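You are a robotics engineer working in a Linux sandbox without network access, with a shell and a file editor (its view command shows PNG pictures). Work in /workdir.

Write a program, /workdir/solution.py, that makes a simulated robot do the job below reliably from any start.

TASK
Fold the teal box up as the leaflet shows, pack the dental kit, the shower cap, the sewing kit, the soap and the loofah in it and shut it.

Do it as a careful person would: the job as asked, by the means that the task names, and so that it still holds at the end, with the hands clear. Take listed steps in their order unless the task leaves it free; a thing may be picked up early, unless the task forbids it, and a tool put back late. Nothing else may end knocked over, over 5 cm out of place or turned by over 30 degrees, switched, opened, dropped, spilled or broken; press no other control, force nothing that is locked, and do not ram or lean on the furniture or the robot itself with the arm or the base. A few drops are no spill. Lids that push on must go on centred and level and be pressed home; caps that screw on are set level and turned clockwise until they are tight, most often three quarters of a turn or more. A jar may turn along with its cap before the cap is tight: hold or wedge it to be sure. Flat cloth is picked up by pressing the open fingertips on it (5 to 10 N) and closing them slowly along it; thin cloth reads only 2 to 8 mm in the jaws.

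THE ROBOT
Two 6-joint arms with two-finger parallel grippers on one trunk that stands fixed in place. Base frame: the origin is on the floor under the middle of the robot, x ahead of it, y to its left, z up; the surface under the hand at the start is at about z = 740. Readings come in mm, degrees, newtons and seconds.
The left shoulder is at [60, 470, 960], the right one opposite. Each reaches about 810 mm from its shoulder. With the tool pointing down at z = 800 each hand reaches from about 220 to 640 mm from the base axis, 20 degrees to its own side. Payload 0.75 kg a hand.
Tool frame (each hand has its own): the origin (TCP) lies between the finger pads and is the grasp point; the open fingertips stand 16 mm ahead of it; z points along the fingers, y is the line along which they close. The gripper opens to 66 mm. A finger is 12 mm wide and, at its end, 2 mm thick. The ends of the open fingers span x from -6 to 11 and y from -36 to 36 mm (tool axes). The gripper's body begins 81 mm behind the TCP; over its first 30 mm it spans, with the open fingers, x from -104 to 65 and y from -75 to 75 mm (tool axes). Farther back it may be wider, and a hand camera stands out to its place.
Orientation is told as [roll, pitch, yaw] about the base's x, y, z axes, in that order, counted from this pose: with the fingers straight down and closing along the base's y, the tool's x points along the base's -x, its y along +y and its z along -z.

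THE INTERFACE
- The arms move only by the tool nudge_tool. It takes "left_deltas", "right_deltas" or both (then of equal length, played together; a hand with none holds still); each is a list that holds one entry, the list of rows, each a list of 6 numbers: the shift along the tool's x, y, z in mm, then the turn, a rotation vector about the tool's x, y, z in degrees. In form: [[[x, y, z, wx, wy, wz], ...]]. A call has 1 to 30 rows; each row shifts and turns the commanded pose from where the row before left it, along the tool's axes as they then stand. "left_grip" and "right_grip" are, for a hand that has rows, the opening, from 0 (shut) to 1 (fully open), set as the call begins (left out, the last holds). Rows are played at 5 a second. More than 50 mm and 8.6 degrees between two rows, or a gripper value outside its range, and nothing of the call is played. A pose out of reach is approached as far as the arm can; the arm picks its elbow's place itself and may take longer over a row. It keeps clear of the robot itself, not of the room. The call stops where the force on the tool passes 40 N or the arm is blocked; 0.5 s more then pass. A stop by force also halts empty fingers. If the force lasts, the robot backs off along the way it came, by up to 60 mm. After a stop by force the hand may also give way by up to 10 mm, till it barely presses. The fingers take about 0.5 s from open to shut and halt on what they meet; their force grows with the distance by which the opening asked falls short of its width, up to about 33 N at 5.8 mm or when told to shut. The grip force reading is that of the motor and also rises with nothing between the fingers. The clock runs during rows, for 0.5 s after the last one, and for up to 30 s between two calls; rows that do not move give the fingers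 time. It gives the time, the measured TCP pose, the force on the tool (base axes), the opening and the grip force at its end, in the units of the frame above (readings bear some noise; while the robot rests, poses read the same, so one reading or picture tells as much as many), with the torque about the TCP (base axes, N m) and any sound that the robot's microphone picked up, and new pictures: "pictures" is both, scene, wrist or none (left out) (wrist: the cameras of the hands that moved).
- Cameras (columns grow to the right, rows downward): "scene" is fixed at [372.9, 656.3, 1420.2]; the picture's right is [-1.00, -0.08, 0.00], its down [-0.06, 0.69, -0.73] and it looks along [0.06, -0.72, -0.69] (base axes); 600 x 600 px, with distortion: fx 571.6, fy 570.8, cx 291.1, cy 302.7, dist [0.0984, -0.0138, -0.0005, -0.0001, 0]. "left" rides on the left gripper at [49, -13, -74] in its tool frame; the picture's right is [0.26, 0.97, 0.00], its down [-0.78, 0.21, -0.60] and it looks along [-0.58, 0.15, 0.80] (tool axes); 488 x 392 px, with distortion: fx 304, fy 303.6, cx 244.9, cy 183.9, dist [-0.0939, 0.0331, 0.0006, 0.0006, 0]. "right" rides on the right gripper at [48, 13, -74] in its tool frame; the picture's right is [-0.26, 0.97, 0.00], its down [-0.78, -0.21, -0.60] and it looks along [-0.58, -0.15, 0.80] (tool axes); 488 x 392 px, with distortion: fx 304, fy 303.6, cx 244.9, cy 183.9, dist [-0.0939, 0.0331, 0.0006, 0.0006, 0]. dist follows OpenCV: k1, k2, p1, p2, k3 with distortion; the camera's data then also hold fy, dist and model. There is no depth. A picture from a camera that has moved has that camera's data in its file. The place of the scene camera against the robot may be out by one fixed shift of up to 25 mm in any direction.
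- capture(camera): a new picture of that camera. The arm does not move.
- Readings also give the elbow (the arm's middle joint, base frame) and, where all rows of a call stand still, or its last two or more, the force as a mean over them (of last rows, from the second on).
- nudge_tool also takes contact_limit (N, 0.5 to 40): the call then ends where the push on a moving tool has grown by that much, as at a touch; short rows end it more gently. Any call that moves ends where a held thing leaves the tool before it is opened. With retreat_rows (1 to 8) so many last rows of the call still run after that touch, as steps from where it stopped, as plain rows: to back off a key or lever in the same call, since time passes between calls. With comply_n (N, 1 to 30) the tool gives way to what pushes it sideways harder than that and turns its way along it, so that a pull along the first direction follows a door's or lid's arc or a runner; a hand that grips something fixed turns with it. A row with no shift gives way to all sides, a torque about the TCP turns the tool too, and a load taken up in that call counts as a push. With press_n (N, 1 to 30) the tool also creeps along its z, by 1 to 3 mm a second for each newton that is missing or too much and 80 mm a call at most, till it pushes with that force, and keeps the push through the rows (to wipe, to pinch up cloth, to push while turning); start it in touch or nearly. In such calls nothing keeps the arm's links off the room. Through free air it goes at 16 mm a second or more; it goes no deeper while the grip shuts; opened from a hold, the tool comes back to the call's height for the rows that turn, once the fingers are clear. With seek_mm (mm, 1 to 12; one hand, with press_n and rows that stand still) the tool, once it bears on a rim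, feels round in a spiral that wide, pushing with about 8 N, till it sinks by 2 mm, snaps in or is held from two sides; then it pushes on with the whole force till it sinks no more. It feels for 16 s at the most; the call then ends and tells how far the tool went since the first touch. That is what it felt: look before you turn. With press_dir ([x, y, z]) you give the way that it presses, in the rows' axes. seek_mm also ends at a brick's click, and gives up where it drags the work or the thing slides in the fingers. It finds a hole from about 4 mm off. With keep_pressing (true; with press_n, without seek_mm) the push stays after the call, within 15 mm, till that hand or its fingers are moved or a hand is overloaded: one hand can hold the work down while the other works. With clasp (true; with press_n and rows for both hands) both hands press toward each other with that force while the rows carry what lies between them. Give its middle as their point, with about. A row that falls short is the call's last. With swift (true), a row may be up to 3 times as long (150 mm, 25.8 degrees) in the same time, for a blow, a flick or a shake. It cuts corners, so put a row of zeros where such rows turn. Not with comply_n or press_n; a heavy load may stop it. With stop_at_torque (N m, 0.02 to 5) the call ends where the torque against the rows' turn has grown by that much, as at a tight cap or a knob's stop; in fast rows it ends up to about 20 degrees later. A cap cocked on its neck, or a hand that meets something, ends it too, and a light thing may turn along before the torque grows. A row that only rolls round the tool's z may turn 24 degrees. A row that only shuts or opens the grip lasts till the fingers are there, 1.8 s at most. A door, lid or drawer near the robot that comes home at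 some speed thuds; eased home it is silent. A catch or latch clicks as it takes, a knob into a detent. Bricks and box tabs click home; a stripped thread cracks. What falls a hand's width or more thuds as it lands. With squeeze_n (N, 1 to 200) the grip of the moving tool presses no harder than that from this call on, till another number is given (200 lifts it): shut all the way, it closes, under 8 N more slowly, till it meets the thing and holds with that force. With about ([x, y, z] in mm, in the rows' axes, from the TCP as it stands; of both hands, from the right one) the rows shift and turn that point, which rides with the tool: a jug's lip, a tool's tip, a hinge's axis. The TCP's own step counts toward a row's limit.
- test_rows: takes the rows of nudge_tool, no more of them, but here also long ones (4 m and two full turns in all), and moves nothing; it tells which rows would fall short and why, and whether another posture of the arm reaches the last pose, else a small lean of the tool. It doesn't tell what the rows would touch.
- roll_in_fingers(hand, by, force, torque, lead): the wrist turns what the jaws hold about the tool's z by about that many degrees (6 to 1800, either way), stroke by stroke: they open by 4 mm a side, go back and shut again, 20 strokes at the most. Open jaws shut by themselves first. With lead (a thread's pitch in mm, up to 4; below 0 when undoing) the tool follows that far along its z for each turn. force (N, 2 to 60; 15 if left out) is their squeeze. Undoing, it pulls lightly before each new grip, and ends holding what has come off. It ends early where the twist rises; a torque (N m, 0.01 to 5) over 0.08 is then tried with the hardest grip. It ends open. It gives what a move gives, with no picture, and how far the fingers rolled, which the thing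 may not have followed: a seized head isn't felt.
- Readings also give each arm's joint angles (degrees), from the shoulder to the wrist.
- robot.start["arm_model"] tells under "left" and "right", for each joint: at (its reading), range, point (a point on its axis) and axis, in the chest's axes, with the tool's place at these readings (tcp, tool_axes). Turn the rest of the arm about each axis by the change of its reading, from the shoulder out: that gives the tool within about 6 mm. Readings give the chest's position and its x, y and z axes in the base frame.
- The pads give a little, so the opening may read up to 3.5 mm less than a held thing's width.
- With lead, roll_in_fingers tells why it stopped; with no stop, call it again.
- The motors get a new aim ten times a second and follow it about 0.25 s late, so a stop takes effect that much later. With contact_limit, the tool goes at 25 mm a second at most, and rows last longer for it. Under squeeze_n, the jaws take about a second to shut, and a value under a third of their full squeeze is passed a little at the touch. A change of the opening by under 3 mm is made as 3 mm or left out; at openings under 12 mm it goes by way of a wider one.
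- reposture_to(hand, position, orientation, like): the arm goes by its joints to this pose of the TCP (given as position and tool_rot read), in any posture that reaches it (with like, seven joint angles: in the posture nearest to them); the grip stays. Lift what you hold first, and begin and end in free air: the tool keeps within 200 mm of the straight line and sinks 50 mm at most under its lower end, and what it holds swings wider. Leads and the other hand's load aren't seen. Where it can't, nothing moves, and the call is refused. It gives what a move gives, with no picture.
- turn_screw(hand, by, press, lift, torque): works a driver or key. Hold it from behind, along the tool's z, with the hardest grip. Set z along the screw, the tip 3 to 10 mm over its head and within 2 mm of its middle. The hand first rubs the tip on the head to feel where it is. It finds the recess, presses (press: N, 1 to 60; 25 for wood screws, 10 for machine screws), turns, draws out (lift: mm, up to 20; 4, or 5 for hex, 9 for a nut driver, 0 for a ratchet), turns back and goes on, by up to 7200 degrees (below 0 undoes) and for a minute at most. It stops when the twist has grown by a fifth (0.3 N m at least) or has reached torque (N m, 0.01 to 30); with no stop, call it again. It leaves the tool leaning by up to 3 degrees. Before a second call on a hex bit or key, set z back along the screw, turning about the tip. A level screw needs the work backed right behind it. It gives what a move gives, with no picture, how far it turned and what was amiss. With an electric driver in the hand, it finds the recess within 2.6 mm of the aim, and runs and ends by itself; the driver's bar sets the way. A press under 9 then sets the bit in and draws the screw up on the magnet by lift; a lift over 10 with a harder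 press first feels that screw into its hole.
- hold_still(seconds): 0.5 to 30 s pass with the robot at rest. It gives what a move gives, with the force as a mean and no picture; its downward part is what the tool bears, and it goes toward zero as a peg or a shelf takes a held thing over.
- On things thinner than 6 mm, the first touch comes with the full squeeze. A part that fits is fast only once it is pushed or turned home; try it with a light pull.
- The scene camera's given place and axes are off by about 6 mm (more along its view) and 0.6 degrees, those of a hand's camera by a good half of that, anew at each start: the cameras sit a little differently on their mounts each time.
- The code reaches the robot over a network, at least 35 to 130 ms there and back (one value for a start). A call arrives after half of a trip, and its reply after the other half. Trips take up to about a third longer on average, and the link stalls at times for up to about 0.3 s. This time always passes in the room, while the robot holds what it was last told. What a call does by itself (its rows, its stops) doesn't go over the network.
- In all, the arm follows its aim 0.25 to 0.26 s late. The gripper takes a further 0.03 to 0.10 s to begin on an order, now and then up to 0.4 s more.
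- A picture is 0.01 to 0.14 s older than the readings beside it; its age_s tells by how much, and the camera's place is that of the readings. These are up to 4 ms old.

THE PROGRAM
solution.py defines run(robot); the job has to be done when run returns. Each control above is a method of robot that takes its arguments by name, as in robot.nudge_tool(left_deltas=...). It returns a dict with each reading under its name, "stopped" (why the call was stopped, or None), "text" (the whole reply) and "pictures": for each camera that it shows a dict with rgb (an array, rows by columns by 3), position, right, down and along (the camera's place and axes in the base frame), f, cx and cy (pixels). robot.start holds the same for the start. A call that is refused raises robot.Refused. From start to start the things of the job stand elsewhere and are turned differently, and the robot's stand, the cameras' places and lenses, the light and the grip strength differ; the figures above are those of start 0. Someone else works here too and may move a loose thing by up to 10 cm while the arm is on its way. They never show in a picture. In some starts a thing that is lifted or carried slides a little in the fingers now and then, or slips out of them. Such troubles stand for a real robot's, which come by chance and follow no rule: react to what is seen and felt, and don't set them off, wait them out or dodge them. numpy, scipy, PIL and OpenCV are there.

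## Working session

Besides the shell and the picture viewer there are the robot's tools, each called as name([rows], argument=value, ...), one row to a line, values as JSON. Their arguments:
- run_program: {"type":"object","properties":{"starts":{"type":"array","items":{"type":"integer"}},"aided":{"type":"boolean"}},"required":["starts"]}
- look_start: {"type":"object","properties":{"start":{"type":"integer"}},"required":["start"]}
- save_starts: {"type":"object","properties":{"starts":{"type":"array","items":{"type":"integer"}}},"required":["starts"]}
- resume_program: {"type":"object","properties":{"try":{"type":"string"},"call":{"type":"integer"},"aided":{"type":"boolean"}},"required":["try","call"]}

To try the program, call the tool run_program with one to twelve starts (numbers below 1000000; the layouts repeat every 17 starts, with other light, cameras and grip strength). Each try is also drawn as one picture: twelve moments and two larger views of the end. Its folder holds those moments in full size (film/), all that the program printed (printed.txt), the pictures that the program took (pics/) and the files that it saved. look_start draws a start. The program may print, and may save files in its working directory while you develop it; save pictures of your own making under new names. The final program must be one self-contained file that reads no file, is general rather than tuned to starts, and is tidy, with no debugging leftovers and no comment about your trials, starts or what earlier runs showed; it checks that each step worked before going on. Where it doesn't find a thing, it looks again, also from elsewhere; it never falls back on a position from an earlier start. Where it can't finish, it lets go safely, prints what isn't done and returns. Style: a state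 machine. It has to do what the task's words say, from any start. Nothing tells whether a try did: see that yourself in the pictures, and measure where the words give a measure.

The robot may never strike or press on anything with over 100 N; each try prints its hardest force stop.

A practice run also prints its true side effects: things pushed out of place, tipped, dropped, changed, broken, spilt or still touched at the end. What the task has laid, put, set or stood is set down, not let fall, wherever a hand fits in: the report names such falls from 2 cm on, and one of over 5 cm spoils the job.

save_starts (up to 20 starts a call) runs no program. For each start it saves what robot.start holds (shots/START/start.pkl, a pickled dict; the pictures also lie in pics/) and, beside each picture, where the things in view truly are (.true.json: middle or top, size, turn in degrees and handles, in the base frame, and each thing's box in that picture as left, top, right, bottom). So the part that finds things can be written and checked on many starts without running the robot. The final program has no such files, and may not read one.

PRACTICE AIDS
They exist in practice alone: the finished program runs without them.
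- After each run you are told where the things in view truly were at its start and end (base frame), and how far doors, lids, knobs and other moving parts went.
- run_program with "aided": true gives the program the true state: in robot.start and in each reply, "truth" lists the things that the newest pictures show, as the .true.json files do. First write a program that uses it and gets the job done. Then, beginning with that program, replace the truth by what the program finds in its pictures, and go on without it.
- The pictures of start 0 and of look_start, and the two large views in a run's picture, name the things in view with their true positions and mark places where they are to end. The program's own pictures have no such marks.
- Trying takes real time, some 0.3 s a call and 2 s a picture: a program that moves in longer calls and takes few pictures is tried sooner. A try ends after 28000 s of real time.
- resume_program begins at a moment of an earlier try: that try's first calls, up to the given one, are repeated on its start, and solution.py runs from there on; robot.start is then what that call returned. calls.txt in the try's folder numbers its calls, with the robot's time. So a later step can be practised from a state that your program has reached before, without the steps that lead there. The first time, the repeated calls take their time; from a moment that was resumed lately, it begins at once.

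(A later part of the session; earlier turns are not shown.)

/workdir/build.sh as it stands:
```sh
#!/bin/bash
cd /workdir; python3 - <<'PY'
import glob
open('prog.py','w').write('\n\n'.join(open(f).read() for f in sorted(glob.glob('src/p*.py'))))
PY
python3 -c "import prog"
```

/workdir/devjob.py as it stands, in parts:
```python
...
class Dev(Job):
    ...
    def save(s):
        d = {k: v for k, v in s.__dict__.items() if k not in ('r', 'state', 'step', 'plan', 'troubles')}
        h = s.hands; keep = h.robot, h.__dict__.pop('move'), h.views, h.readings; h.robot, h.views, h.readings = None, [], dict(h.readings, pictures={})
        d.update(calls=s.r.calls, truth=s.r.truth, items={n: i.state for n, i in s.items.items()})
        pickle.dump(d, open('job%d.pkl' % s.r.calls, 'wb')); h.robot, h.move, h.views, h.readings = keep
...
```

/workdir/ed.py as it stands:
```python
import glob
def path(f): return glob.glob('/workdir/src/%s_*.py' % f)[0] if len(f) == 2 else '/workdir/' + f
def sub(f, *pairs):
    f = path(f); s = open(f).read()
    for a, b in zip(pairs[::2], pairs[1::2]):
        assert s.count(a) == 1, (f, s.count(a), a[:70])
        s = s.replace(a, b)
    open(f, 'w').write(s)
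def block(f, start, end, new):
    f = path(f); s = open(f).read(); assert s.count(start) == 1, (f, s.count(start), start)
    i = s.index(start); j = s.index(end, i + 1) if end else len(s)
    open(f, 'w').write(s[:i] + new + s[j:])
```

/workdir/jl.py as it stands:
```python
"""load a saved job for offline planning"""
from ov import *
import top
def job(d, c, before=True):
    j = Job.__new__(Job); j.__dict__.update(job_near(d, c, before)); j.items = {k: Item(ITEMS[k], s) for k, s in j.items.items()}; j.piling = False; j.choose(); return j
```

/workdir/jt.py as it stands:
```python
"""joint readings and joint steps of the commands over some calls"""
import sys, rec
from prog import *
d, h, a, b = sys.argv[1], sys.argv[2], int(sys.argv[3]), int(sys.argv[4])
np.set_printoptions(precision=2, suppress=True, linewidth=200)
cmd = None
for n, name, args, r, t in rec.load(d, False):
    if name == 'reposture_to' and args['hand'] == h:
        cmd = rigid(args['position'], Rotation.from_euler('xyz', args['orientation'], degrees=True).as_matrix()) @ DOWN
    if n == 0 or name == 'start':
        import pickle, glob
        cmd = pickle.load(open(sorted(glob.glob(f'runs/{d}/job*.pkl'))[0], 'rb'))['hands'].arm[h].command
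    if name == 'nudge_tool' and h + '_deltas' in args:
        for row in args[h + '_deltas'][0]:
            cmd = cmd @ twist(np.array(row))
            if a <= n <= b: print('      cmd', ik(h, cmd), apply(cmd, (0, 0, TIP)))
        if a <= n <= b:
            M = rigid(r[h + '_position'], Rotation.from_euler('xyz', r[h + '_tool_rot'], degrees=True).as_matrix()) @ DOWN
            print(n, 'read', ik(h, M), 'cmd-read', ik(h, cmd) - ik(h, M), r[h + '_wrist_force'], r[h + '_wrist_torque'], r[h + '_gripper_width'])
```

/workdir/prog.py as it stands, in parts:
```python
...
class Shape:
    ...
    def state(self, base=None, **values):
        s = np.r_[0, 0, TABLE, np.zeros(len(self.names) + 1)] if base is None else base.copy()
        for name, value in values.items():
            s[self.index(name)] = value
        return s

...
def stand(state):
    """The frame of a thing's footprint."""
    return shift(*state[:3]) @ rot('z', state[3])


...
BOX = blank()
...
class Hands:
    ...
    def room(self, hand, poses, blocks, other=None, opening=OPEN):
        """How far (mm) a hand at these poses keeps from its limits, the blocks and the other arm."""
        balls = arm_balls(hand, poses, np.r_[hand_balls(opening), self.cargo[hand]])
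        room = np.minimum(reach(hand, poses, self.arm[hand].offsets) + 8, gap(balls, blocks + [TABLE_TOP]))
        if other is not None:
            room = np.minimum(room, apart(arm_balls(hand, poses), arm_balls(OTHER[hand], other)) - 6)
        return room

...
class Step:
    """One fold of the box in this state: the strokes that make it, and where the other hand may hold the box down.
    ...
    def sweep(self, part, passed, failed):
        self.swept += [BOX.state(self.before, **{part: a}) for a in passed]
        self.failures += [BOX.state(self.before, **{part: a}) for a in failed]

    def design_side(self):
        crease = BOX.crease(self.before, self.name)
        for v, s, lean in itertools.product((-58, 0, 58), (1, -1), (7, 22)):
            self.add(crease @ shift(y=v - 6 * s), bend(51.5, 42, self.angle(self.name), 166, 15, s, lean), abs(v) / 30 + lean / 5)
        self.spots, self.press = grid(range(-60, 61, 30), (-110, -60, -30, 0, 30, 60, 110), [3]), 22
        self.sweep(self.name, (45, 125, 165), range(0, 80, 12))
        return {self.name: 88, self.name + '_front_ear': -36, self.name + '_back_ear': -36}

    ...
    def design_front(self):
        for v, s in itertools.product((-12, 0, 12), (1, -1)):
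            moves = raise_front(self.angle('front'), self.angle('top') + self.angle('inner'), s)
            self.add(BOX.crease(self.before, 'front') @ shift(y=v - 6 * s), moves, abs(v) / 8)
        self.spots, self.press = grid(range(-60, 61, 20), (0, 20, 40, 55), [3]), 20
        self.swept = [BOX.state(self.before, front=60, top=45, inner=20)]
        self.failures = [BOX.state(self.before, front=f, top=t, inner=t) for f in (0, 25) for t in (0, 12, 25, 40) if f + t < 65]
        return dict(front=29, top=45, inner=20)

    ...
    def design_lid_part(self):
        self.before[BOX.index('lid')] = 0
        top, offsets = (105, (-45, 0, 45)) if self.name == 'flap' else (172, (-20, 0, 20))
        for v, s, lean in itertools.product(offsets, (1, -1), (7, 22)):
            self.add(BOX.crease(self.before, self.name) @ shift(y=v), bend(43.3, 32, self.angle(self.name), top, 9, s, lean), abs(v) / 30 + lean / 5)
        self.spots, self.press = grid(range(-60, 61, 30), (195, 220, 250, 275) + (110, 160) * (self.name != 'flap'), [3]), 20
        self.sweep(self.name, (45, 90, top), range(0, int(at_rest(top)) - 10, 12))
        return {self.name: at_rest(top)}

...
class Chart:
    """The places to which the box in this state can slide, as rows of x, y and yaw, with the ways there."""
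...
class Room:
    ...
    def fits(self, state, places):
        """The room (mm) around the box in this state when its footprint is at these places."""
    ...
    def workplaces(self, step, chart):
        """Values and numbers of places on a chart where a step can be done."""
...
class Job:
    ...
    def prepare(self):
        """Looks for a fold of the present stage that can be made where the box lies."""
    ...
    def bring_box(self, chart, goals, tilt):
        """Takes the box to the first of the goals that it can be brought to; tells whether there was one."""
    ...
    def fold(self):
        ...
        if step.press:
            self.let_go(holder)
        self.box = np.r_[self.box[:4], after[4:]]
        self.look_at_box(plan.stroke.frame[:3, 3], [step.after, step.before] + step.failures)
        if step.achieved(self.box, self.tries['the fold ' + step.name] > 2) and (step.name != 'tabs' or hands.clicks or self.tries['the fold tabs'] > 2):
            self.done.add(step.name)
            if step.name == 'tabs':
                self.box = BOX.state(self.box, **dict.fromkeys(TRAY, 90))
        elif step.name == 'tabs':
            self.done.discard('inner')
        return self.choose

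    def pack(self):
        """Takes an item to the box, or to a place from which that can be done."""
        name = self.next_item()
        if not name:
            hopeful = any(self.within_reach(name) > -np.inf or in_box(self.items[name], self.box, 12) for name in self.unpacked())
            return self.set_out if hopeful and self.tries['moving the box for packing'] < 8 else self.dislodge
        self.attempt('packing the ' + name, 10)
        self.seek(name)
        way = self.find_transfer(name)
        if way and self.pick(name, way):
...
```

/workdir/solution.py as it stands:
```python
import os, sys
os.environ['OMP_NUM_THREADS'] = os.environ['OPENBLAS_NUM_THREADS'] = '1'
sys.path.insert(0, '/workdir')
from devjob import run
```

View /workdir/v/a.png

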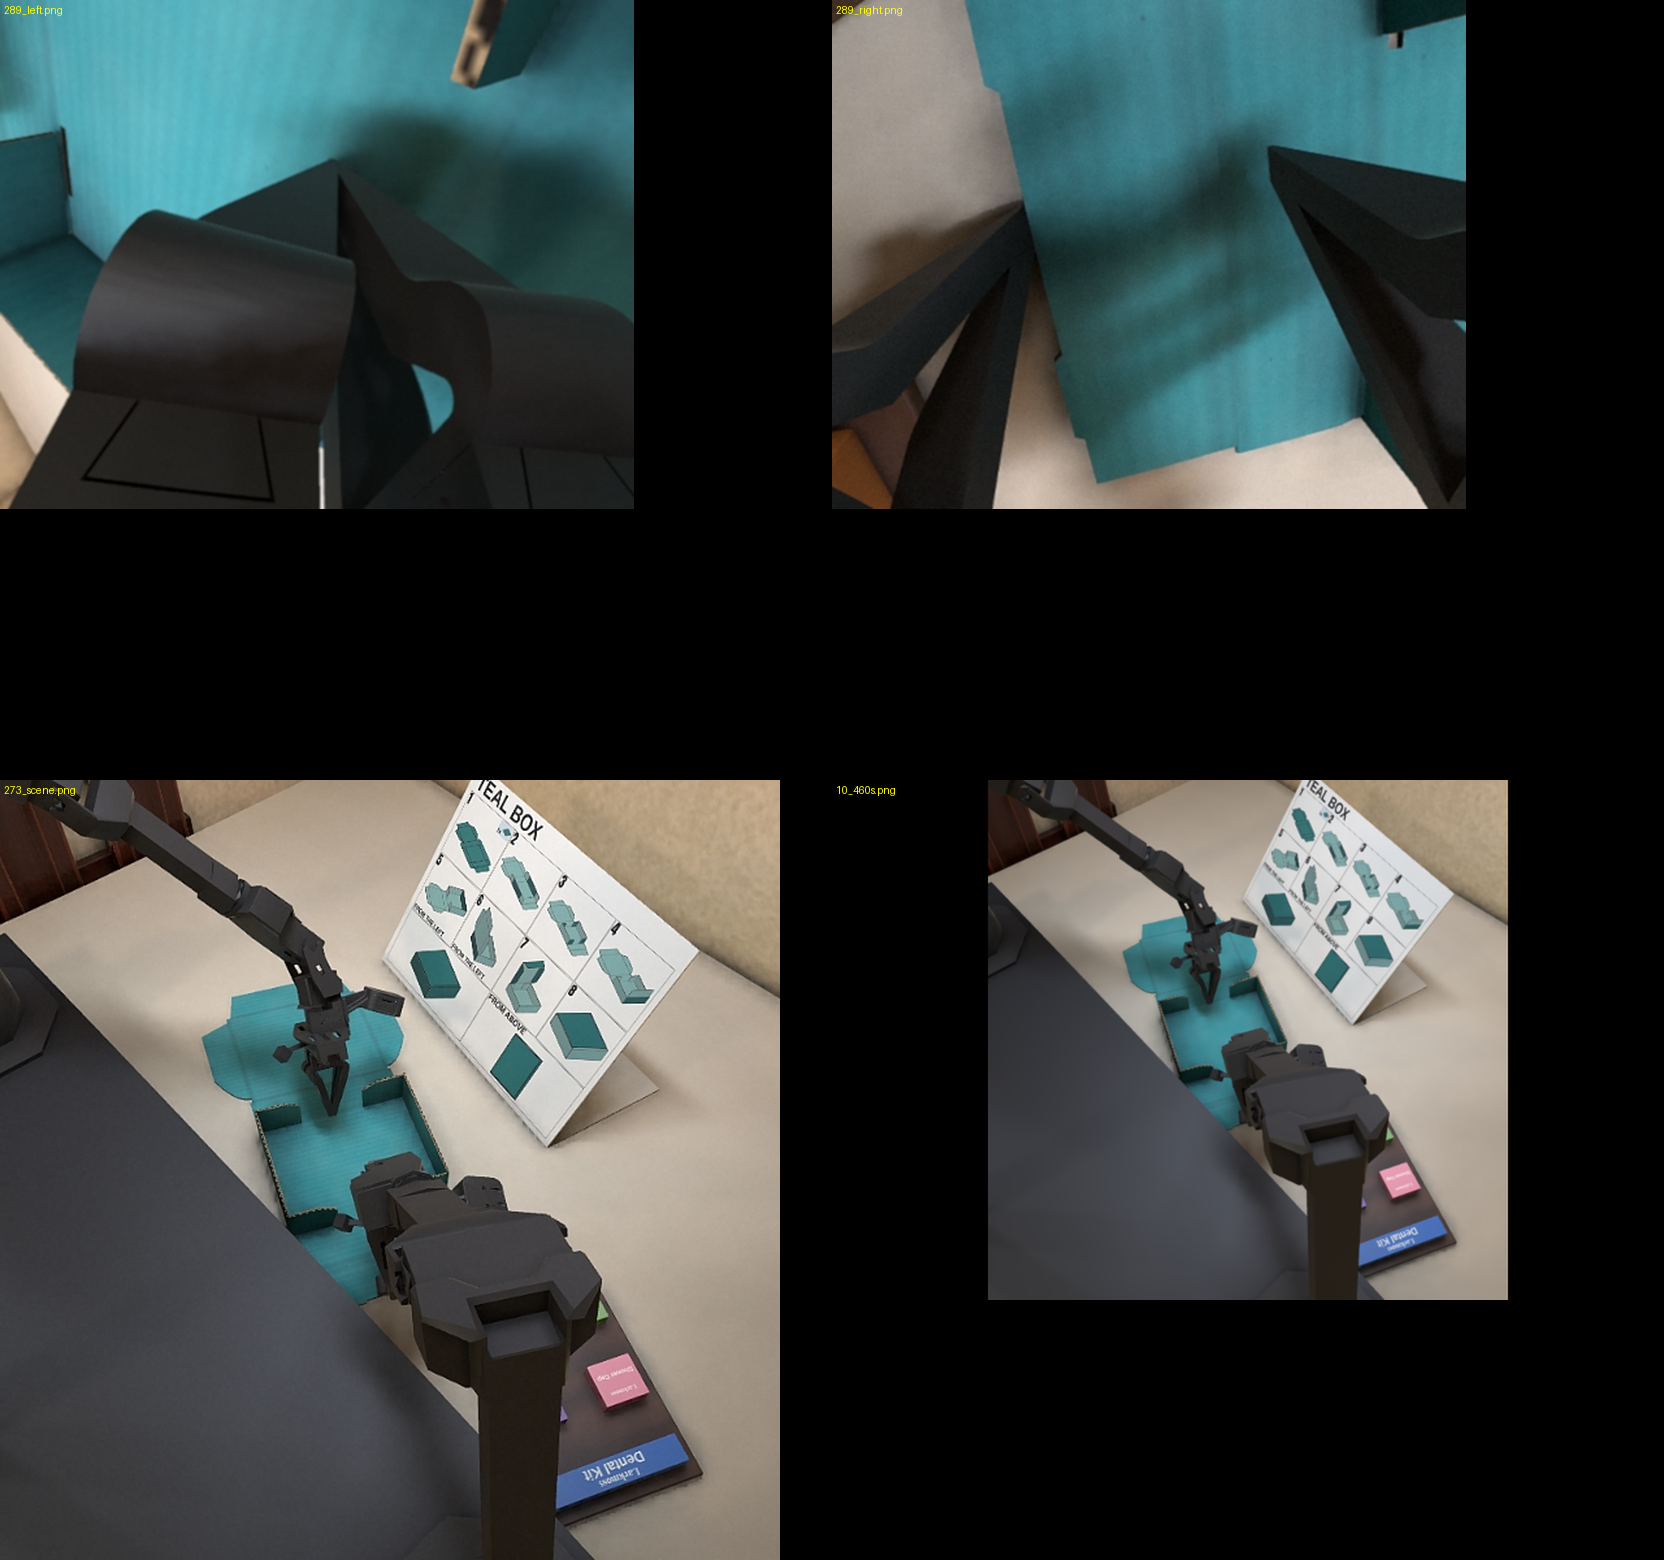

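```bash
cd /workdir && cp src_097/p5* src/ && grep -n "DECK" src/p1* src/p2* && python3 - <<'E'
from ed import *
sub('p6', "self.swept = [BOX.state(self.before, front=60, top=45, inner=20)]",
 "self.swept = [BOX.state(self.before, front=f, top=t, inner=i) for f, t, i in ((8, 6, 6), (60, 45, 20))]",
 "self.sweep(self.name, (45, 125, 165), range(0, 80, 12))", "self.sweep(self.name, (30, 125, 165), range(0, 80, 12))",
 "self.sweep(self.name, (45, 90, top),", "self.sweep(self.name, (35, 90, top),")
sub('p8', '''        elif step.name == 'tabs':
            self.done.discard('inner')
        return self.choose
''', '''        elif step.name == 'tabs':
            self.done.discard('inner')
        elif self.tries['the fold ' + step.name] % 3 == 0:
            return self.try_elsewhere
        return self.choose

    def try_elsewhere(self):
        """Takes the box to another place for a fold that keeps failing here."""
        chart = Chart(self.room, self.box)
        places = self.room.workplaces(Step(self.step.name, self.box), chart)
        self.bring_box(chart, [k for _, k in places if chart.far[k] > 40], self.box[4])
        return self.choose
''')
E
./build.sh
python3 - <<'E'
from jl import *
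j = job('097_start120', 235)
print(j.box[:5]); st = Step('front', j.box)
print([j.room.fits(s, stand(j.box)[None])[0] for s in st.states], j.prepare().__name__)
E
echo '{"troubles": 10, "folds": 1, "real": 3600, "resume": ["097_start120/job235"], "state": "try_elsewhere", "patch": "s.step = Step(\"front\", s.box)", "until": ["front"]}' > cfg.json
```

```text
src/p1_geometry.py:134:DECK = (shift(-328, 0, 336), np.array([500., 1000, 500]))
src/p1_geometry.py:136:BODY = [DECK] + [(shift(*at[:2], 900), np.array([110., 110, 250])) for at in SHOULDER.values()]
[329.4  35.7 740.  -23.2   0. ]
[np.float64(28.043454211808616), np.float64(-6.424747824993119), np.float64(19.55121374555256), np.float64(12.249042334041064)] move_box
```

resume_program(try="097_start120", call=235, aided=true)

```text
start 120: the program ran to its end; ended at 525 s after 49 calls; force stops 0; side effects: none; picture: runs/102_start120/film.png
truly, at the start (base frame, mm): teal box middle [349.0, 67.0, 741.0], turned -27.0 degrees; dental kit middle [275.0, -440.0, 758.0], turned 158.0 degrees; teal box inside top [350.0, 69.0, 743.0], turned -27.0 degrees; shower cap middle [350.0, -382.0, 758.0], turned 158.0 degrees; sewing kit middle [261.0, -346.0, 756.0], turned 158.0 degrees; soap middle [383.0, -300.0, 757.0], turned 158.0 degrees; loofah middle [293.0, -265.0, 759.0], turned 158.0 degrees; teal box front wall middle [299.0, -33.0, 741.0], turned to -0.0 degrees (shut 90.0, open 0.0); teal box wall top middle [286.0, -59.0, 741.0], turned to -0.0 degrees (shut 90.0, open 0.0); teal box inner wall middle [273.0, -84.0, 741.0], turned to -0.0 degrees (shut 90.0, open 0.0); teal box left front ear middle [185.0, 23.0, 741.0], turned to -0.0 degrees (shut 90.0, open 0.0); teal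 box right front ear middle [412.0, -90.0, 741.0], turned to -0.0 degrees (shut 90.0, open 0.0); teal box left side middle [235.0, 124.0, 741.0], turned to 0.0 degrees (shut 90.0, open 0.0); teal box right side middle [463.0, 10.0, 741.0], turned to 0.0 degrees (shut 90.0, open 0.0); teal box back wall middle [399.0, 167.0, 741.0], turned to -0.0 degrees (shut 90.0, open 0.0); teal box left back ear middle [286.0, 224.0, 741.0], turned to 0.0 degrees (shut 90.0, open 0.0)
truly, at the end (base frame, mm): teal box middle [360.0, 22.0, 742.0], turned -12.0 degrees; dental kit middle [275.0, -440.0, 758.0], turned 158.0 degrees; teal box inside top [360.0, 24.0, 743.0], turned -12.0 degrees; shower cap middle [350.0, -382.0, 758.0], turned 158.0 degrees; sewing kit middle [261.0, -346.0, 756.0], turned 158.0 degrees; soap middle [383.0, -300.0, 757.0], turned 158.0 degrees; loofah middle [293.0, -265.0, 759.0], turned 158.0 degrees; teal box inner wall middle [333.0, -106.0, 797.0], turned to 1.4 degrees (shut 90.0, open 0.0); teal box right front ear middle [414.0, -74.0, 767.0], turned to 89.2 degrees (shut 90.0, open 0.0); teal box wall top middle [333.0, -107.0, 768.0], turned to 64.1 degrees (shut 90.0, open 0.0); teal box left front ear middle [272.0, -45.0, 767.0], turned to 88.8 degrees (shut 90.0, open 0.0); teal box front wall middle [338.0, -85.0, 753.0], turned to 26.9 degrees (shut 90.0, open 0.0); teal box right side middle [460.0, 2.0, 767.0], turned to 89.1 degrees (shut 90.0, open 0.0); teal box left side middle [260.0, 43.0, 767.0], turned to 90.0 degrees (shut 90.0, open 0.0); teal box left back ear middle [305.0, 118.0, 767.0], turned to 90.4 degrees (shut 90.0, open 0.0); teal box right back ear middle [448.0, 89.0, 767.0], turned to 90.6 degrees (shut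 90.0, open 0.0)
truly, parts that move: teal box front wall turns from 90 (shut) to 0 (open) degrees: -0 at the start, -0 to 60.4 on the way, 26.9 at the end; teal box wall top turns from 90 (shut) to 0 (open) degrees: -0 at the start, -0.2 to 121.5 on the way, 64.1 at the end; teal box inner wall turns from 90 (shut) to 0 (open) degrees: -0 at the start, -0 to 13.8 on the way, 1.4 at the end; teal box left front ear turns from 90 (shut) to 0 (open) degrees: -0 at the start, -0 to 88.8 on the way, 88.8 at the end; teal box right front ear turns from 90 (shut) to 0 (open) degrees: -0 at the start, -0 to 89.2 on the way, 89.2 at the end; teal box left side turns from 90 (shut) to 0 (open) degrees: 0 at the start, 0 to 90 on the way, 90 at the end; teal box right side turns from 90 (shut) to 0 (open) degrees: 0 at the start, 0 to 89.7 on the way, 89.1 at the end; teal box back wall turns from 90 (shut) to 0 (open) degrees: -0 at the start, -0.5 to -0 on the way, -0 at the end
```

```bash
cd /workdir && grep -E "^==|see|Trouble|Error" runs/102_start120/out.txt | cut -c1-200
```

```text
== 235 t449 real0 try_elsewhere
   see 249 box [361.8  22.2 -11.5   0. ] err [ 2.8 -0.8] 0.5 tilt 0 moved 3 R=89/89 rfe=89/89 rbe=91/91 L=90/90 lfe=91/89 lbe=91/90
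== 249 t476 real30 fold front right margin 28
   see 284 box [363.1  21.6 -11.5   0. ] err [ 3.1 -0.4] 0.5 tilt 0 moved 1 fr=26/27 to=53/64 in=14/1 R=89/89 rfe=88/89 rbe=91/91 L=90/90 lfe=91/89 lbe=92/90
== end 284 t525 real82 ['front', 'left', 'left_back_ear', 'left_front_ear', 'right', 'right_back_ear', 'right_front_ear']
```

```bash
cd /workdir && echo '{"troubles": 10, "folds": 5, "real": 3600}' > cfg.json && cp -r src src_103 && cp prog.py solution.py && cp prog.py good103.py
```

```text
(no output)
```

run_program(starts=[136,138,139,141,142,146,148,161])

```text
start 136: the program ran to its end; ended at 1120 s after 637 calls; force stops 0; side effects: none; picture: runs/103_start136/film.png
truly, at the start (base frame, mm): teal box middle [330.0, 3.0, 741.0], turned -4.0 degrees; dental kit middle [268.0, -315.0, 758.0], turned 85.0 degrees; teal box inside top [330.0, 5.0, 743.0], turned -4.0 degrees; shower cap middle [346.0, -369.0, 758.0], turned 85.0 degrees; sewing kit middle [353.0, -274.0, 756.0], turned 85.0 degrees; soap middle [433.0, -376.0, 757.0], turned 85.0 degrees; loofah middle [441.0, -281.0, 759.0], turned 85.0 degrees; teal box front wall middle [322.0, -109.0, 741.0], turned to -0.0 degrees (shut 90.0, open 0.0); teal box wall top middle [320.0, -138.0, 741.0], turned to -0.0 degrees (shut 90.0, open 0.0); teal box left side middle [203.0, 12.0, 741.0], turned to 0.0 degrees (shut 90.0, open 0.0); teal box left front ear middle [195.0, -100.0, 741.0], turned to -0.0 degrees (shut 90.0, open 0.0); teal box inner wall middle [318.0, -166.0, 741.0], turned to -0.0 degrees (shut 90.0, open 0.0); teal box back wall middle [338.0, 115.0, 741.0], turned to -0.0 degrees (shut 90.0, open 0.0); teal box right side middle [457.0, -6.0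, 741.0], turned to 0.0 degrees (shut 90.0, open 0.0); teal box right front ear middle [449.0, -119.0, 741.0], turned to -0.0 degrees (shut 90.0, open 0.0); teal box left back ear middle [212.0, 123.0, 741.0], turned to 0.0 degrees (shut 90.0, open 0.0)
truly, at the end (base frame, mm): sundries board middle [359.0, -322.0, 744.0], turned 85.0 degrees
truly, parts that move: teal box front wall turns from 90 (shut) to 0 (open) degrees: -0 at the start, -0 to 90.6 on the way, 89.5 at the end; teal box wall top turns from 90 (shut) to 0 (open) degrees: -0 at the start, -0 to 125.1 on the way, 95.1 at the end; teal box left side turns from 90 (shut) to 0 (open) degrees: 0 at the start, 0 to 152.8 on the way, 89.8 at the end; teal box left front ear turns from 90 (shut) to 0 (open) degrees: -0 at the start, -41.8 to 164.1 on the way, 89.6 at the end; teal box inner wall turns from 90 (shut) to 0 (open) degrees: -0 at the start, -0 to 108.9 on the way, 84.1 at the end; teal box back wall turns from 90 (shut) to 0 (open) degrees: -0 at the start, -1.3 to 91.1 on the way, 87.7 at the end; teal box right side turns from 90 (shut) to 0 (open) degrees: 0 at the start, 0 to 160.7 on the way, 90.1 at the end; teal box right front ear turns from 90 (shut) to 0 (open) degrees: -0 at the start, -77.3 to 160.5 on the way, 89.6 at the end
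The box is folded, packed and shut.

start 138: the program ran to its end; ended at 1179 s after 697 calls; force stops 2, the hardest at 40 N; side effects: none; picture: runs/103_start138/film.png
truly, at the start (base frame, mm): teal box middle [274.0, 194.0, 741.0], turned 43.0 degrees; dental kit middle [569.0, 12.0, 758.0], turned -25.0 degrees; teal box inside top [273.0, 196.0, 743.0], turned 43.0 degrees; shower cap middle [490.0, -42.0, 758.0], turned -25.0 degrees; sewing kit middle [577.0, -83.0, 756.0], turned -25.0 degrees; soap middle [453.0, -122.0, 757.0], turned -25.0 degrees; loofah middle [540.0, -162.0, 759.0], turned -25.0 degrees; teal box right front ear middle [444.0, 198.0, 741.0], turned to -0.0 degrees (shut 90.0, open 0.0); teal box right side middle [368.0, 280.0, 741.0], turned to 0.0 degrees (shut 90.0, open 0.0); teal box front wall middle [350.0, 112.0, 741.0], turned to -0.0 degrees (shut 90.0, open 0.0); sundries board middle [530.0, -71.0, 744.0], turned -25.0 degrees; teal box wall top middle [370.0, 90.0, 741.0], turned to -0.0 degrees (shut 90.0, open 0.0); teal box inner wall middle [389.0, 70.0, 741.0], turned to -0.0 degrees (shut 90.0, open 0.0); teal box left front ear middle [257.0, 25.0, 741.0], turned to -0.0 degrees (shut 90.0, open 0.0); teal box right back ear middle [292.0, 363.0, 741.0], turned to 0.0 degrees (shut 90.0, open 0.0); teal box back wall middle [198.0, 277.0, 741.0], turned to -0.0 degrees (shut 90.0, open 0.0)
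truly, at the end (base frame, mm): welcome box leaflet middle [549.0, 446.0, 873.0], turned -56.0 degrees; teal box back wall middle [355.0, 129.0, 767.0], turned to 87.5 degrees (shut 90.0, open 0.0)
truly, parts that move: teal box right front ear turns from 90 (shut) to 0 (open) degrees: -0 at the start, -77.9 to 158.7 on the way, 89.6 at the end; teal box right side turns from 90 (shut) to 0 (open) degrees: 0 at the start, 0 to 161.1 on the way, 90.9 at the end; teal box front wall turns from 90 (shut) to 0 (open) degrees: -0 at the start, -2.6 to 90.6 on the way, 89.5 at the end; teal box wall top turns from 90 (shut) to 0 (open) degrees: -0 at the start, -0.3 to 132.1 on the way, 95.1 at the end; teal box inner wall turns from 90 (shut) to 0 (open) degrees: -0 at the start, -0 to 99.5 on the way, 84.1 at the end; teal box left front ear turns from 90 (shut) to 0 (open) degrees: -0 at the start, -78.4 to 160.4 on the way, 89.6 at the end; teal box right back ear turns from 90 (shut) to 0 (open) degrees: 0 at the start, -77.9 to 162.3 on the way, 89.7 at the end; teal box back wall turns from 90 (shut) to 0 (open) degrees: -0 at the start, -0.8 to 90.4 on the way, 87.5 at the end
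flap: stopped in row 3 (left hand): the force on the tool passed its limit at 40 N (the readings are from after the stop); the commanded pose is now the measured one
The box is folded, packed and shut.

start 139: the program ran to its end; ended at 1116 s after 654 calls; force stops 1, the hardest at 40 N; side effects: none; picture: runs/103_start139/film.png
truly, at the start (base frame, mm): teal box middle [317.0, 129.0, 741.0], turned 52.0 degrees; dental kit middle [612.0, -200.0, 758.0], turned -136.0 degrees; teal box inside top [316.0, 130.0, 743.0], turned 52.0 degrees; shower cap middle [589.0, -108.0, 758.0], turned -136.0 degrees; sewing kit middle [520.0, -175.0, 756.0], turned -136.0 degrees; soap middle [527.0, -45.0, 757.0], turned -136.0 degrees; loofah middle [459.0, -112.0, 759.0], turned -136.0 degrees; teal box left side middle [239.0, 28.0, 741.0], turned to 0.0 degrees (shut 90.0, open 0.0); teal box left front ear middle [328.0, -41.0, 741.0], turned to -0.0 degrees (shut 90.0, open 0.0); teal box front wall middle [406.0, 60.0, 741.0], turned to -0.0 degrees (shut 90.0, open 0.0); teal box back wall middle [228.0, 198.0, 741.0], turned to -0.0 degrees (shut 90.0, open 0.0); teal box wall top middle [429.0, 42.0, 741.0], turned to -0.0 degrees (shut 90.0, open 0.0); teal box inner wall middle [451.0, 25.0, 741.0], turned to -0.0 degrees (shut 90.0, open 0.0); teal box right side middle [395.0, 229.0, 741.0], turned to 0.0 degrees (shut 90.0, open 0.0); sundries board middle [547.0, -134.0, 744.0], turned -136.0 degrees; teal box right front ear middle [484.0, 160.0, 741.0], turned to -0.0 degrees (shut 90.0, open 0.0)
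truly, at the end (base frame, mm): welcome box leaflet middle [608.0, 360.0, 873.0], turned -41.0 degrees; sundries board middle [547.0, -134.0, 744.0], turned -136.0 degrees; teal box back wall middle [367.0, 126.0, 767.0], turned to 87.6 degrees (shut 90.0, open 0.0)
truly, parts that move: teal box left side turns from 90 (shut) to 0 (open) degrees: 0 at the start, 0 to 160.9 on the way, 89.8 at the end; teal box left front ear turns from 90 (shut) to 0 (open) degrees: -0 at the start, -78 to 153.3 on the way, 89.6 at the end; teal box front wall turns from 90 (shut) to 0 (open) degrees: -0 at the start, -0.5 to 90.5 on the way, 89.5 at the end; teal box back wall turns from 90 (shut) to 0 (open) degrees: -0 at the start, -1.1 to 91.4 on the way, 87.6 at the end; teal box wall top turns from 90 (shut) to 0 (open) degrees: -0 at the start, -0.3 to 126.2 on the way, 94.8 at the end; teal box inner wall turns from 90 (shut) to 0 (open) degrees: -0 at the start, -0 to 108.9 on the way, 84.4 at the end; teal box right side turns from 90 (shut) to 0 (open) degrees: 0 at the start, 0 to 160.9 on the way, 89.8 at the end; teal box right front ear turns from 90 (shut) to 0 (open) degrees: -0 at the start, -77.5 to 155.6 on the way, 89.6 at the end
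Trouble: the sewing kit is not between the jaws
The box is folded, packed and shut.

start 141: the program ran to its end; ended at 1379 s after 758 calls; force stops 4, the hardest at 41 N; side effects: none; picture: runs/103_start141/film.png
truly, at the start (base frame, mm): teal box middle [270.0, 149.0, 741.0], turned 43.0 degrees; dental kit middle [604.0, -157.0, 758.0], turned -137.0 degrees; teal box inside top [268.0, 150.0, 743.0], turned 43.0 degrees; shower cap middle [584.0, -64.0, 758.0], turned -137.0 degrees; sewing kit middle [513.0, -129.0, 756.0], turned -137.0 degrees; soap middle [524.0, 1.0, 757.0], turned -137.0 degrees; loofah middle [453.0, -64.0, 759.0], turned -137.0 degrees; teal box front wall middle [345.0, 66.0, 741.0], turned to -0.0 degrees (shut 90.0, open 0.0); teal box right side middle [363.0, 235.0, 741.0], turned to 0.0 degrees (shut 90.0, open 0.0); sundries board middle [542.0, -89.0, 744.0], turned -137.0 degrees; teal box wall top middle [365.0, 45.0, 741.0], turned to -0.0 degrees (shut 90.0, open 0.0); teal box right front ear middle [439.0, 152.0, 741.0], turned to -0.0 degrees (shut 90.0, open 0.0); teal box inner wall middle [384.0, 24.0, 741.0], turned to -0.0 degrees (shut 90.0, open 0.0); teal box left front ear middle [252.0, -20.0, 741.0], turned to -0.0 degrees (shut 90.0, open 0.0); teal box back wall middle [194.0, 232.0, 741.0], turned to -0.0 degrees (shut 90.0, open 0.0); teal box left side middle [176.0, 63.0, 741.0], turned to -0.0 degrees (shut 90.0, open 0.0)
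truly, at the end (base frame, mm): teal box inside top [339.0, 126.0, 743.0], turned -55.0 degrees; welcome box leaflet middle [546.0, 454.0, 873.0], turned -41.0 degrees; teal box left lid wing middle [287.0, 205.0, 770.0], turned to 96.7 degrees (shut 90.0, open 0.0); teal box left side middle [279.0, 209.0, 767.0], turned to 89.8 degrees (shut 90.0, open 0.0); teal box back wall middle [409.0, 176.0, 767.0], turned to 87.7 degrees (shut 90.0, open 0.0); teal box lid middle [343.0, 129.0, 790.0], turned to 94.2 degrees (shut 90.0, open 0.0)
truly, parts that move: teal box front wall turns from 90 (shut) to 0 (open) degrees: -0 at the start, -0.1 to 90.5 on the way, 89.5 at the end; teal box right side turns from 90 (shut) to 0 (open) degrees: 0 at the start, 0 to 160 on the way, 90 at the end; teal box wall top turns from 90 (shut) to 0 (open) degrees: -0 at the start, -0.2 to 129.3 on the way, 95 at the end; teal box right front ear turns from 90 (shut) to 0 (open) degrees: -0 at the start, -77.4 to 159.3 on the way, 89.6 at the end; teal box inner wall turns from 90 (shut) to 0 (open) degrees: -0 at the start, -0 to 104.4 on the way, 84.2 at the end; teal box left front ear turns from 90 (shut) to 0 (open) degrees: -0 at the start, -78.7 to 160 on the way, 89.6 at the end; teal box back wall turns from 90 (shut) to 0 (open) degrees: -0 at the start, -1.6 to 91.5 on the way, 87.7 at the end; teal box left side turns from 90 (shut) to 0 (open) degrees: -0 at the start, -0 to 161.1 on the way, 89.8 at the end
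inner: stopped in row 1 (left hand): the force on the tool passed its limit at 40 N (the readings are from after the stop); the commanded pose is now the measured one
The box is folded, packed and shut.

start 142: the program ran to its end; ended at 1360 s after 772 calls; force stops 1, the hardest at 40 N; side effects: none; picture: runs/103_start142/film.png
truly, at the start (base frame, mm): teal box middle [290.0, 231.0, 741.0], turned 44.0 degrees; dental kit middle [444.0, -115.0, 758.0], turned 142.0 degrees; teal box inside top [288.0, 232.0, 743.0], turned 44.0 degrees; shower cap middle [532.0, -80.0, 758.0], turned 142.0 degrees; sewing kit middle [457.0, -21.0, 756.0], turned 142.0 degrees; soap middle [587.0, -11.0, 757.0], turned 142.0 degrees; loofah middle [511.0, 49.0, 759.0], turned 142.0 degrees; teal box front wall middle [368.0, 150.0, 741.0], turned to -0.0 degrees (shut 90.0, open 0.0); teal box wall top middle [388.0, 129.0, 741.0], turned to -0.0 degrees (shut 90.0, open 0.0); teal box inner wall middle [408.0, 109.0, 741.0], turned to -0.0 degrees (shut 90.0, open 0.0); teal box left front ear middle [277.0, 62.0, 741.0], turned to -0.0 degrees (shut 90.0, open 0.0); teal box left side middle [198.0, 142.0, 741.0], turned to 0.0 degrees (shut 90.0, open 0.0); teal box right front ear middle [459.0, 238.0, 741.0], turned to -0.0 degrees (shut 90.0, open 0.0); teal box right side middle [381.0, 319.0, 741.0], turned to 0.0 degrees (shut 90.0, open 0.0); teal box back wall middle [211.0, 311.0, 741.0], turned to -0.0 degrees (shut 90.0, open 0.0); teal box right back ear middle [303.0, 399.0, 741.0], turned to 0.0 degrees (shut 90.0, open 0.0)
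truly, at the end (base frame, mm): teal box middle [330.0, 132.0, 742.0], turned -49.0 degrees; teal box inside top [331.0, 133.0, 743.0], turned -49.0 degrees; welcome box leaflet middle [571.0, 509.0, 873.0], turned -47.0 degrees; teal box back wall middle [396.0, 189.0, 767.0], turned to 87.7 degrees (shut 90.0, open 0.0); teal box left lid wing middle [271.0, 206.0, 770.0], turned to 96.6 degrees (shut 90.0, open 0.0); teal box left side middle [263.0, 208.0, 767.0], turned to 89.8 degrees (shut 90.0, open 0.0); teal box lid middle [335.0, 136.0, 789.0], turned to 94.5 degrees (shut 90.0, open 0.0)
truly, parts that move: teal box front wall turns from 90 (shut) to 0 (open) degrees: -0 at the start, -2.6 to 90.6 on the way, 89.5 at the end; teal box wall top turns from 90 (shut) to 0 (open) degrees: -0 at the start, -0.2 to 126.6 on the way, 95 at the end; teal box inner wall turns from 90 (shut) to 0 (open) degrees: -0 at the start, -0 to 104.9 on the way, 84.2 at the end; teal box left front ear turns from 90 (shut) to 0 (open) degrees: -0 at the start, -75.7 to 155.2 on the way, 89.6 at the end; teal box left side turns from 90 (shut) to 0 (open) degrees: 0 at the start, 0 to 160.9 on the way, 89.8 at the end; teal box right front ear turns from 90 (shut) to 0 (open) degrees: -0 at the start, -74.8 to 156.8 on the way, 89.6 at the end; teal box right side turns from 90 (shut) to 0 (open) degrees: 0 at the start, 0 to 160.4 on the way, 90.2 at the end; teal box back wall turns from 90 (shut) to 0 (open) degrees: -0 at the start, -1.6 to 91.3 on the way, 87.7 at the end
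The box is folded, packed and shut.

start 146: the program ran to its end; ended at 1456 s after 822 calls; force stops 3, the hardest at 45 N; side effects: none; picture: runs/103_start146/film.png
truly, at the start (base frame, mm): teal box middle [301.0, 294.0, 741.0], turned 48.0 degrees; dental kit middle [532.0, 27.0, 758.0], turned 31.0 degrees; teal box inside top [300.0, 295.0, 743.0], turned 48.0 degrees; shower cap middle [532.0, -68.0, 758.0], turned 31.0 degrees; sewing kit middle [615.0, -19.0, 756.0], turned 31.0 degrees; soap middle [577.0, -144.0, 757.0], turned 31.0 degrees; loofah middle [659.0, -95.0, 759.0], turned 31.0 degrees; teal box right front ear middle [469.0, 314.0, 741.0], turned to -0.0 degrees (shut 90.0, open 0.0); teal box front wall middle [385.0, 219.0, 741.0], turned to -0.0 degrees (shut 90.0, open 0.0); teal box right side middle [385.0, 389.0, 741.0], turned to 0.0 degrees (shut 90.0, open 0.0); teal box wall top middle [407.0, 200.0, 741.0], turned to -0.0 degrees (shut 90.0, open 0.0); teal box inner wall middle [428.0, 182.0, 741.0], turned to -0.0 degrees (shut 90.0, open 0.0); teal box right back ear middle [302.0, 463.0, 741.0], turned to 0.0 degrees (shut 90.0, open 0.0); teal box left front ear middle [301.0, 124.0, 741.0], turned to -0.0 degrees (shut 90.0, open 0.0); teal box back wall middle [217.0, 368.0, 741.0], turned to -0.0 degrees (shut 90.0, open 0.0); teal box left side middle [217.0, 199.0, 741.0], turned to 0.0 degrees (shut 90.0, open 0.0)
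truly, at the end (base frame, mm): teal box left lid wing middle [303.0, 269.0, 771.0], turned to 96.4 degrees (shut 90.0, open 0.0); teal box left side middle [296.0, 272.0, 767.0], turned to 89.8 degrees (shut 90.0, open 0.0); teal box back wall middle [427.0, 243.0, 767.0], turned to 87.6 degrees (shut 90.0, open 0.0); welcome box leaflet middle [701.0, 474.0, 873.0], turned -29.0 degrees; teal box lid middle [362.0, 195.0, 791.0], turned to 93.6 degrees (shut 90.0, open 0.0); teal box wall top middle [290.0, 141.0, 792.0], turned to 94.9 degrees (shut 90.0, open 0.0); teal box lid flap middle [296.0, 146.0, 768.0], turned to 86.1 degrees (shut 90.0, open 0.0); teal box inner wall middle [293.0, 143.0, 767.0], turned to 84.3 degrees (shut 90.0, open 0.0); teal box front wall middle [287.0, 139.0, 767.0], turned to 89.5 degrees (shut 90.0, open 0.0); teal box right side middle [417.0, 109.0, 767.0], turned to 89.8 degrees (shut 90.0, open 0.0)
truly, parts that move: teal box right front ear turns from 90 (shut) to 0 (open) degrees: -0 at the start, -30.1 to 157.8 on the way, 89.6 at the end; teal box front wall turns from 90 (shut) to 0 (open) degrees: -0 at the start, -0 to 90.5 on the way, 89.5 at the end; teal box right side turns from 90 (shut) to 0 (open) degrees: 0 at the start, 0 to 147.8 on the way, 89.8 at the end; teal box wall top turns from 90 (shut) to 0 (open) degrees: -0 at the start, -0 to 122.3 on the way, 94.9 at the end; teal box inner wall turns from 90 (shut) to 0 (open) degrees: -0 at the start, -0 to 100.9 on the way, 84.3 at the end; teal box right back ear turns from 90 (shut) to 0 (open) degrees: 0 at the start, -30.5 to 154.8 on the way, 90 at the end; teal box left front ear turns from 90 (shut) to 0 (open) degrees: -0 at the start, -40.9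 to 162.1 on the way, 89.6 at the end; teal box back wall turns from 90 (shut) to 0 (open) degrees: -0 at the start, -3.1 to 90.7 on the way, 87.6 at the end
flap: stopped in row 3 (left hand): the force on the tool passed its limit at 43 N (the readings are from after the stop); the commanded pose is now the measured one
The box is folded, packed and shut.

start 148: the program ran to its end; ended at 1514 s after 900 calls; force stops 1, the hardest at 42 N; side effects: none; picture: runs/103_start148/film.png
truly, at the start (base frame, mm): teal box middle [296.0, 210.0, 741.0], turned 80.0 degrees; dental kit middle [514.0, -6.0, 758.0], turned 133.0 degrees; teal box inside top [294.0, 211.0, 743.0], turned 80.0 degrees; shower cap middle [607.0, 14.0, 758.0], turned 133.0 degrees; sewing kit middle [541.0, 85.0, 756.0], turned 133.0 degrees; soap middle [671.0, 75.0, 757.0], turned 133.0 degrees; loofah middle [606.0, 145.0, 759.0], turned 133.0 degrees; teal box right front ear middle [429.0, 316.0, 741.0], turned to -0.0 degrees (shut 90.0, open 0.0); teal box right side middle [318.0, 336.0, 741.0], turned to 0.0 degrees (shut 90.0, open 0.0); teal box front wall middle [407.0, 191.0, 741.0], turned to -0.0 degrees (shut 90.0, open 0.0); teal box wall top middle [435.0, 186.0, 741.0], turned to -0.0 degrees (shut 90.0, open 0.0); teal box inner wall middle [463.0, 181.0, 741.0], turned to -0.0 degrees (shut 90.0, open 0.0); teal box left side middle [274.0, 85.0, 741.0], turned to 0.0 degrees (shut 90.0, open 0.0); teal box left front ear middle [385.0, 66.0, 741.0], turned to -0.0 degrees (shut 90.0, open 0.0); teal box left back ear middle [164.0, 105.0, 741.0], turned to 0.0 degrees (shut 90.0, open 0.0); welcome box leaflet middle [629.0, 454.0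, 873.0], turned -48.0 degrees
truly, at the end (base frame, mm): welcome box leaflet middle [629.0, 454.0, 873.0], turned -48.0 degrees; teal box back wall middle [416.0, 252.0, 767.0], turned to 87.7 degrees (shut 90.0, open 0.0); teal box left lid wing middle [290.0, 255.0, 770.0], turned to 96.1 degrees (shut 90.0, open 0.0); teal box left side middle [282.0, 256.0, 767.0], turned to 89.8 degrees (shut 90.0, open 0.0); teal box lid middle [361.0, 193.0, 790.0], turned to 94.3 degrees (shut 90.0, open 0.0); teal box right lid wing middle [430.0, 127.0, 770.0], turned to 96.0 degrees (shut 90.0, open 0.0); teal box wall top middle [300.0, 126.0, 792.0], turned to 94.9 degrees (shut 90.0, open 0.0); teal box lid flap middle [306.0, 132.0, 766.0], turned to 85.4 degrees (shut 90.0, open 0.0); teal box right side middle [431.0, 119.0, 767.0], turned to 89.8 degrees (shut 90.0, open 0.0); teal box inner wall middle [303.0, 129.0, 767.0], turned to 84.3 degrees (shut 90.0, open 0.0); teal box front wall middle [298.0, 124.0, 767.0], turned to 89.5 degrees (shut 90.0, open 0.0)
truly, parts that move: teal box right front ear turns from 90 (shut) to 0 (open) degrees: -0 at the start, -78.6 to 158.6 on the way, 89.6 at the end; teal box right side turns from 90 (shut) to 0 (open) degrees: 0 at the start, 0 to 161.2 on the way, 89.8 at the end; teal box front wall turns from 90 (shut) to 0 (open) degrees: -0 at the start, -0.8 to 90.5 on the way, 89.5 at the end; teal box wall top turns from 90 (shut) to 0 (open) degrees: -0 at the start, -0.2 to 125 on the way, 94.9 at the end; teal box inner wall turns from 90 (shut) to 0 (open) degrees: -0 at the start, -0 to 108.6 on the way, 84.3 at the end; teal box left side turns from 90 (shut) to 0 (open) degrees: 0 at the start, 0 to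 161 on the way, 89.8 at the end; teal box left front ear turns from 90 (shut) to 0 (open) degrees: -0 at the start, -76.6 to 158 on the way, 89.6 at the end; teal box left back ear turns from 90 (shut) to 0 (open) degrees: 0 at the start, -78.4 to 155.8 on the way, 89.5 at the end
right: out of reach
Trouble: out of reach
Trouble: stopped in row 4 (right hand): the held thing left the tool; the commanded pose is now the measured one
The box is folded, packed and shut.

start 161: the program ran to its end; ended at 1241 s after 698 calls; force stops 1, the hardest at 40 N; side effects: none; picture: runs/103_start161/film.png
truly, at the start (base frame, mm): teal box middle [287.0, 174.0, 741.0], turned 38.0 degrees; dental kit middle [604.0, -9.0, 758.0], turned -54.0 degrees; teal box inside top [286.0, 175.0, 743.0], turned 38.0 degrees; shower cap middle [510.0, -18.0, 758.0], turned -54.0 degrees; sewing kit middle [566.0, -96.0, 756.0], turned -54.0 degrees; soap middle [438.0, -70.0, 757.0], turned -54.0 degrees; loofah middle [495.0, -148.0, 759.0], turned -54.0 degrees; teal box right side middle [387.0, 252.0, 741.0], turned to 0.0 degrees (shut 90.0, open 0.0); teal box right front ear middle [456.0, 164.0, 741.0], turned to -0.0 degrees (shut 90.0, open 0.0); teal box front wall middle [356.0, 85.0, 741.0], turned to -0.0 degrees (shut 90.0, open 0.0); teal box wall top middle [374.0, 63.0, 741.0], turned to -0.0 degrees (shut 90.0, open 0.0); teal box right back ear middle [317.0, 340.0, 741.0], turned to 0.0 degrees (shut 90.0, open 0.0); teal box inner wall middle [391.0, 40.0, 741.0], turned to -0.0 degrees (shut 90.0, open 0.0); teal box back wall middle [217.0, 262.0, 741.0], turned to -0.0 degrees (shut 90.0, open 0.0); teal box left side middle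 [187.0, 95.0, 741.0], turned to 0.0 degrees (shut 90.0, open 0.0); teal box left front ear middle [256.0, 7.0, 741.0], turned to -0.0 degrees (shut 90.0, open 0.0)
truly, at the end (base frame, mm): teal box middle [348.0, 136.0, 742.0], turned -52.0 degrees; welcome box leaflet middle [591.0, 422.0, 873.0], turned -46.0 degrees; teal box left lid wing middle [293.0, 213.0, 771.0], turned to 96.4 degrees (shut 90.0, open 0.0); teal box left side middle [285.0, 216.0, 767.0], turned to 89.8 degrees (shut 90.0, open 0.0); teal box back wall middle [417.0, 190.0, 767.0], turned to 87.6 degrees (shut 90.0, open 0.0); teal box lid middle [353.0, 141.0, 791.0], turned to 93.4 degrees (shut 90.0, open 0.0)
truly, parts that move: teal box right side turns from 90 (shut) to 0 (open) degrees: 0 at the start, 0 to 160.7 on the way, 89.8 at the end; teal box right front ear turns from 90 (shut) to 0 (open) degrees: -0 at the start, -76.4 to 159.1 on the way, 89.6 at the end; teal box front wall turns from 90 (shut) to 0 (open) degrees: -0 at the start, -4.1 to 90.5 on the way, 89.5 at the end; teal box wall top turns from 90 (shut) to 0 (open) degrees: -0 at the start, -0.3 to 125.3 on the way, 94.9 at the end; teal box right back ear turns from 90 (shut) to 0 (open) degrees: 0 at the start, -76.4 to 162.4 on the way, 90.2 at the end; teal box inner wall turns from 90 (shut) to 0 (open) degrees: -0 at the start, -0 to 105.8 on the way, 84.3 at the end; teal box back wall turns from 90 (shut) to 0 (open) degrees: -0 at the start, -0.5 to 91.4 on the way, 87.6 at the end; teal box left side turns from 90 (shut) to 0 (open) degrees: 0 at the start, 0 to 161 on the way, 89.8 at the end
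The box is folded, packed and shut.
```

```bash
cd /workdir && ls runs/103_start136 runs/103_start136/film && ls runs/103_start136/pics | grep png | sort -n | tail -12; cat mont.py
```

```text
runs/103_start136:
calls.txt
film
film.png
pics
printed.txt
solution.py

runs/103_start136/film:
00_0s.png
01_140s.png
02_236s.png
03_432s.png
04_581s.png
05_689s.png
06_839s.png
07_904s.png
08_950s.png
09_1008s.png
10_1056s.png
11_1120s.png
630_left.png
631_scene.png
633_right.png
634_left.png
635_scene.png
638_right.png
639_left.png
640_scene.png
644_right.png
664_right.png
665_left.png
666_scene.png
import sys
from PIL import Image, ImageDraw
def mont(files, out, cols=3, scale=1.0):
    ims=[Image.open(f).convert('RGB') for f in files]
    w=int(max(i.width for i in ims)*scale); h=int(max(i.height for i in ims)*scale)
    rows=(len(ims)+cols-1)//cols
    W=Image.new('RGB',(w*cols,h*rows))
    for k,(f,i) in enumerate(zip(files,ims)):
        i=i.resize((int(i.width*scale),int(i.height*scale)),Image.LANCZOS)
        ImageDraw.Draw(i).text((4,4),f.split('/')[-1],fill=(255,255,0))
        W.paste(i,((k%cols)*w,(k//cols)*h))
    W.save(out)
if __name__=='__main__':
    mont(sys.argv[3:], 'v/a.png', int(sys.argv[1]), float(sys.argv[2]))
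```

```bash
cd /workdir && cat > ends.py <<'E'
"""per run: the view with most item colours among the last pictures before the shut, and the end view"""
import sys, glob, numpy as np
from PIL import Image, ImageDraw
tiles = []
for d in sorted(glob.glob('runs/%s_*' % sys.argv[1])):
    F = sorted(glob.glob(d + '/pics/*.png'), key=lambda f: int(f.split('/')[-1].split('_')[0]))
    def score(f):
        h, s, v = np.array(Image.open(f).convert('HSV')).astype(int).transpose(2, 0, 1)
        return sum(min(((abs((h - c + 128) % 256 - 128) < 8) & (s > 70) & (v > 60)).sum(), 500) for c in (155, 246, 191, 73))
    wrist = [f for f in F[-3:] if 'scene' not in f]
    def teal(f):
        h, s, v = np.array(Image.open(f).convert('HSV')).astype(int).transpose(2, 0, 1); return ((abs(h - 128) < 14) & (s > 70)).sum()
    for f in (max(F[-16:-3], key=score), max(wrist, key=teal)):
        i = Image.open(f).convert('RGB'); i.thumbnail((366, 294)); ImageDraw.Draw(i).text((4, 4), d[9:] + ' ' + f.split('/')[-1], fill=(255, 255, 0)); tiles.append(i)
W = Image.new('RGB', (366 * 4, 294 * ((len(tiles) + 3) // 4)))
for k, i in enumerate(tiles): W.paste(i, (k % 4 * 366, k // 4 * 294))
W.save('v/a.png')
E
python3 ends.py 103
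```

```text
(no output)
```

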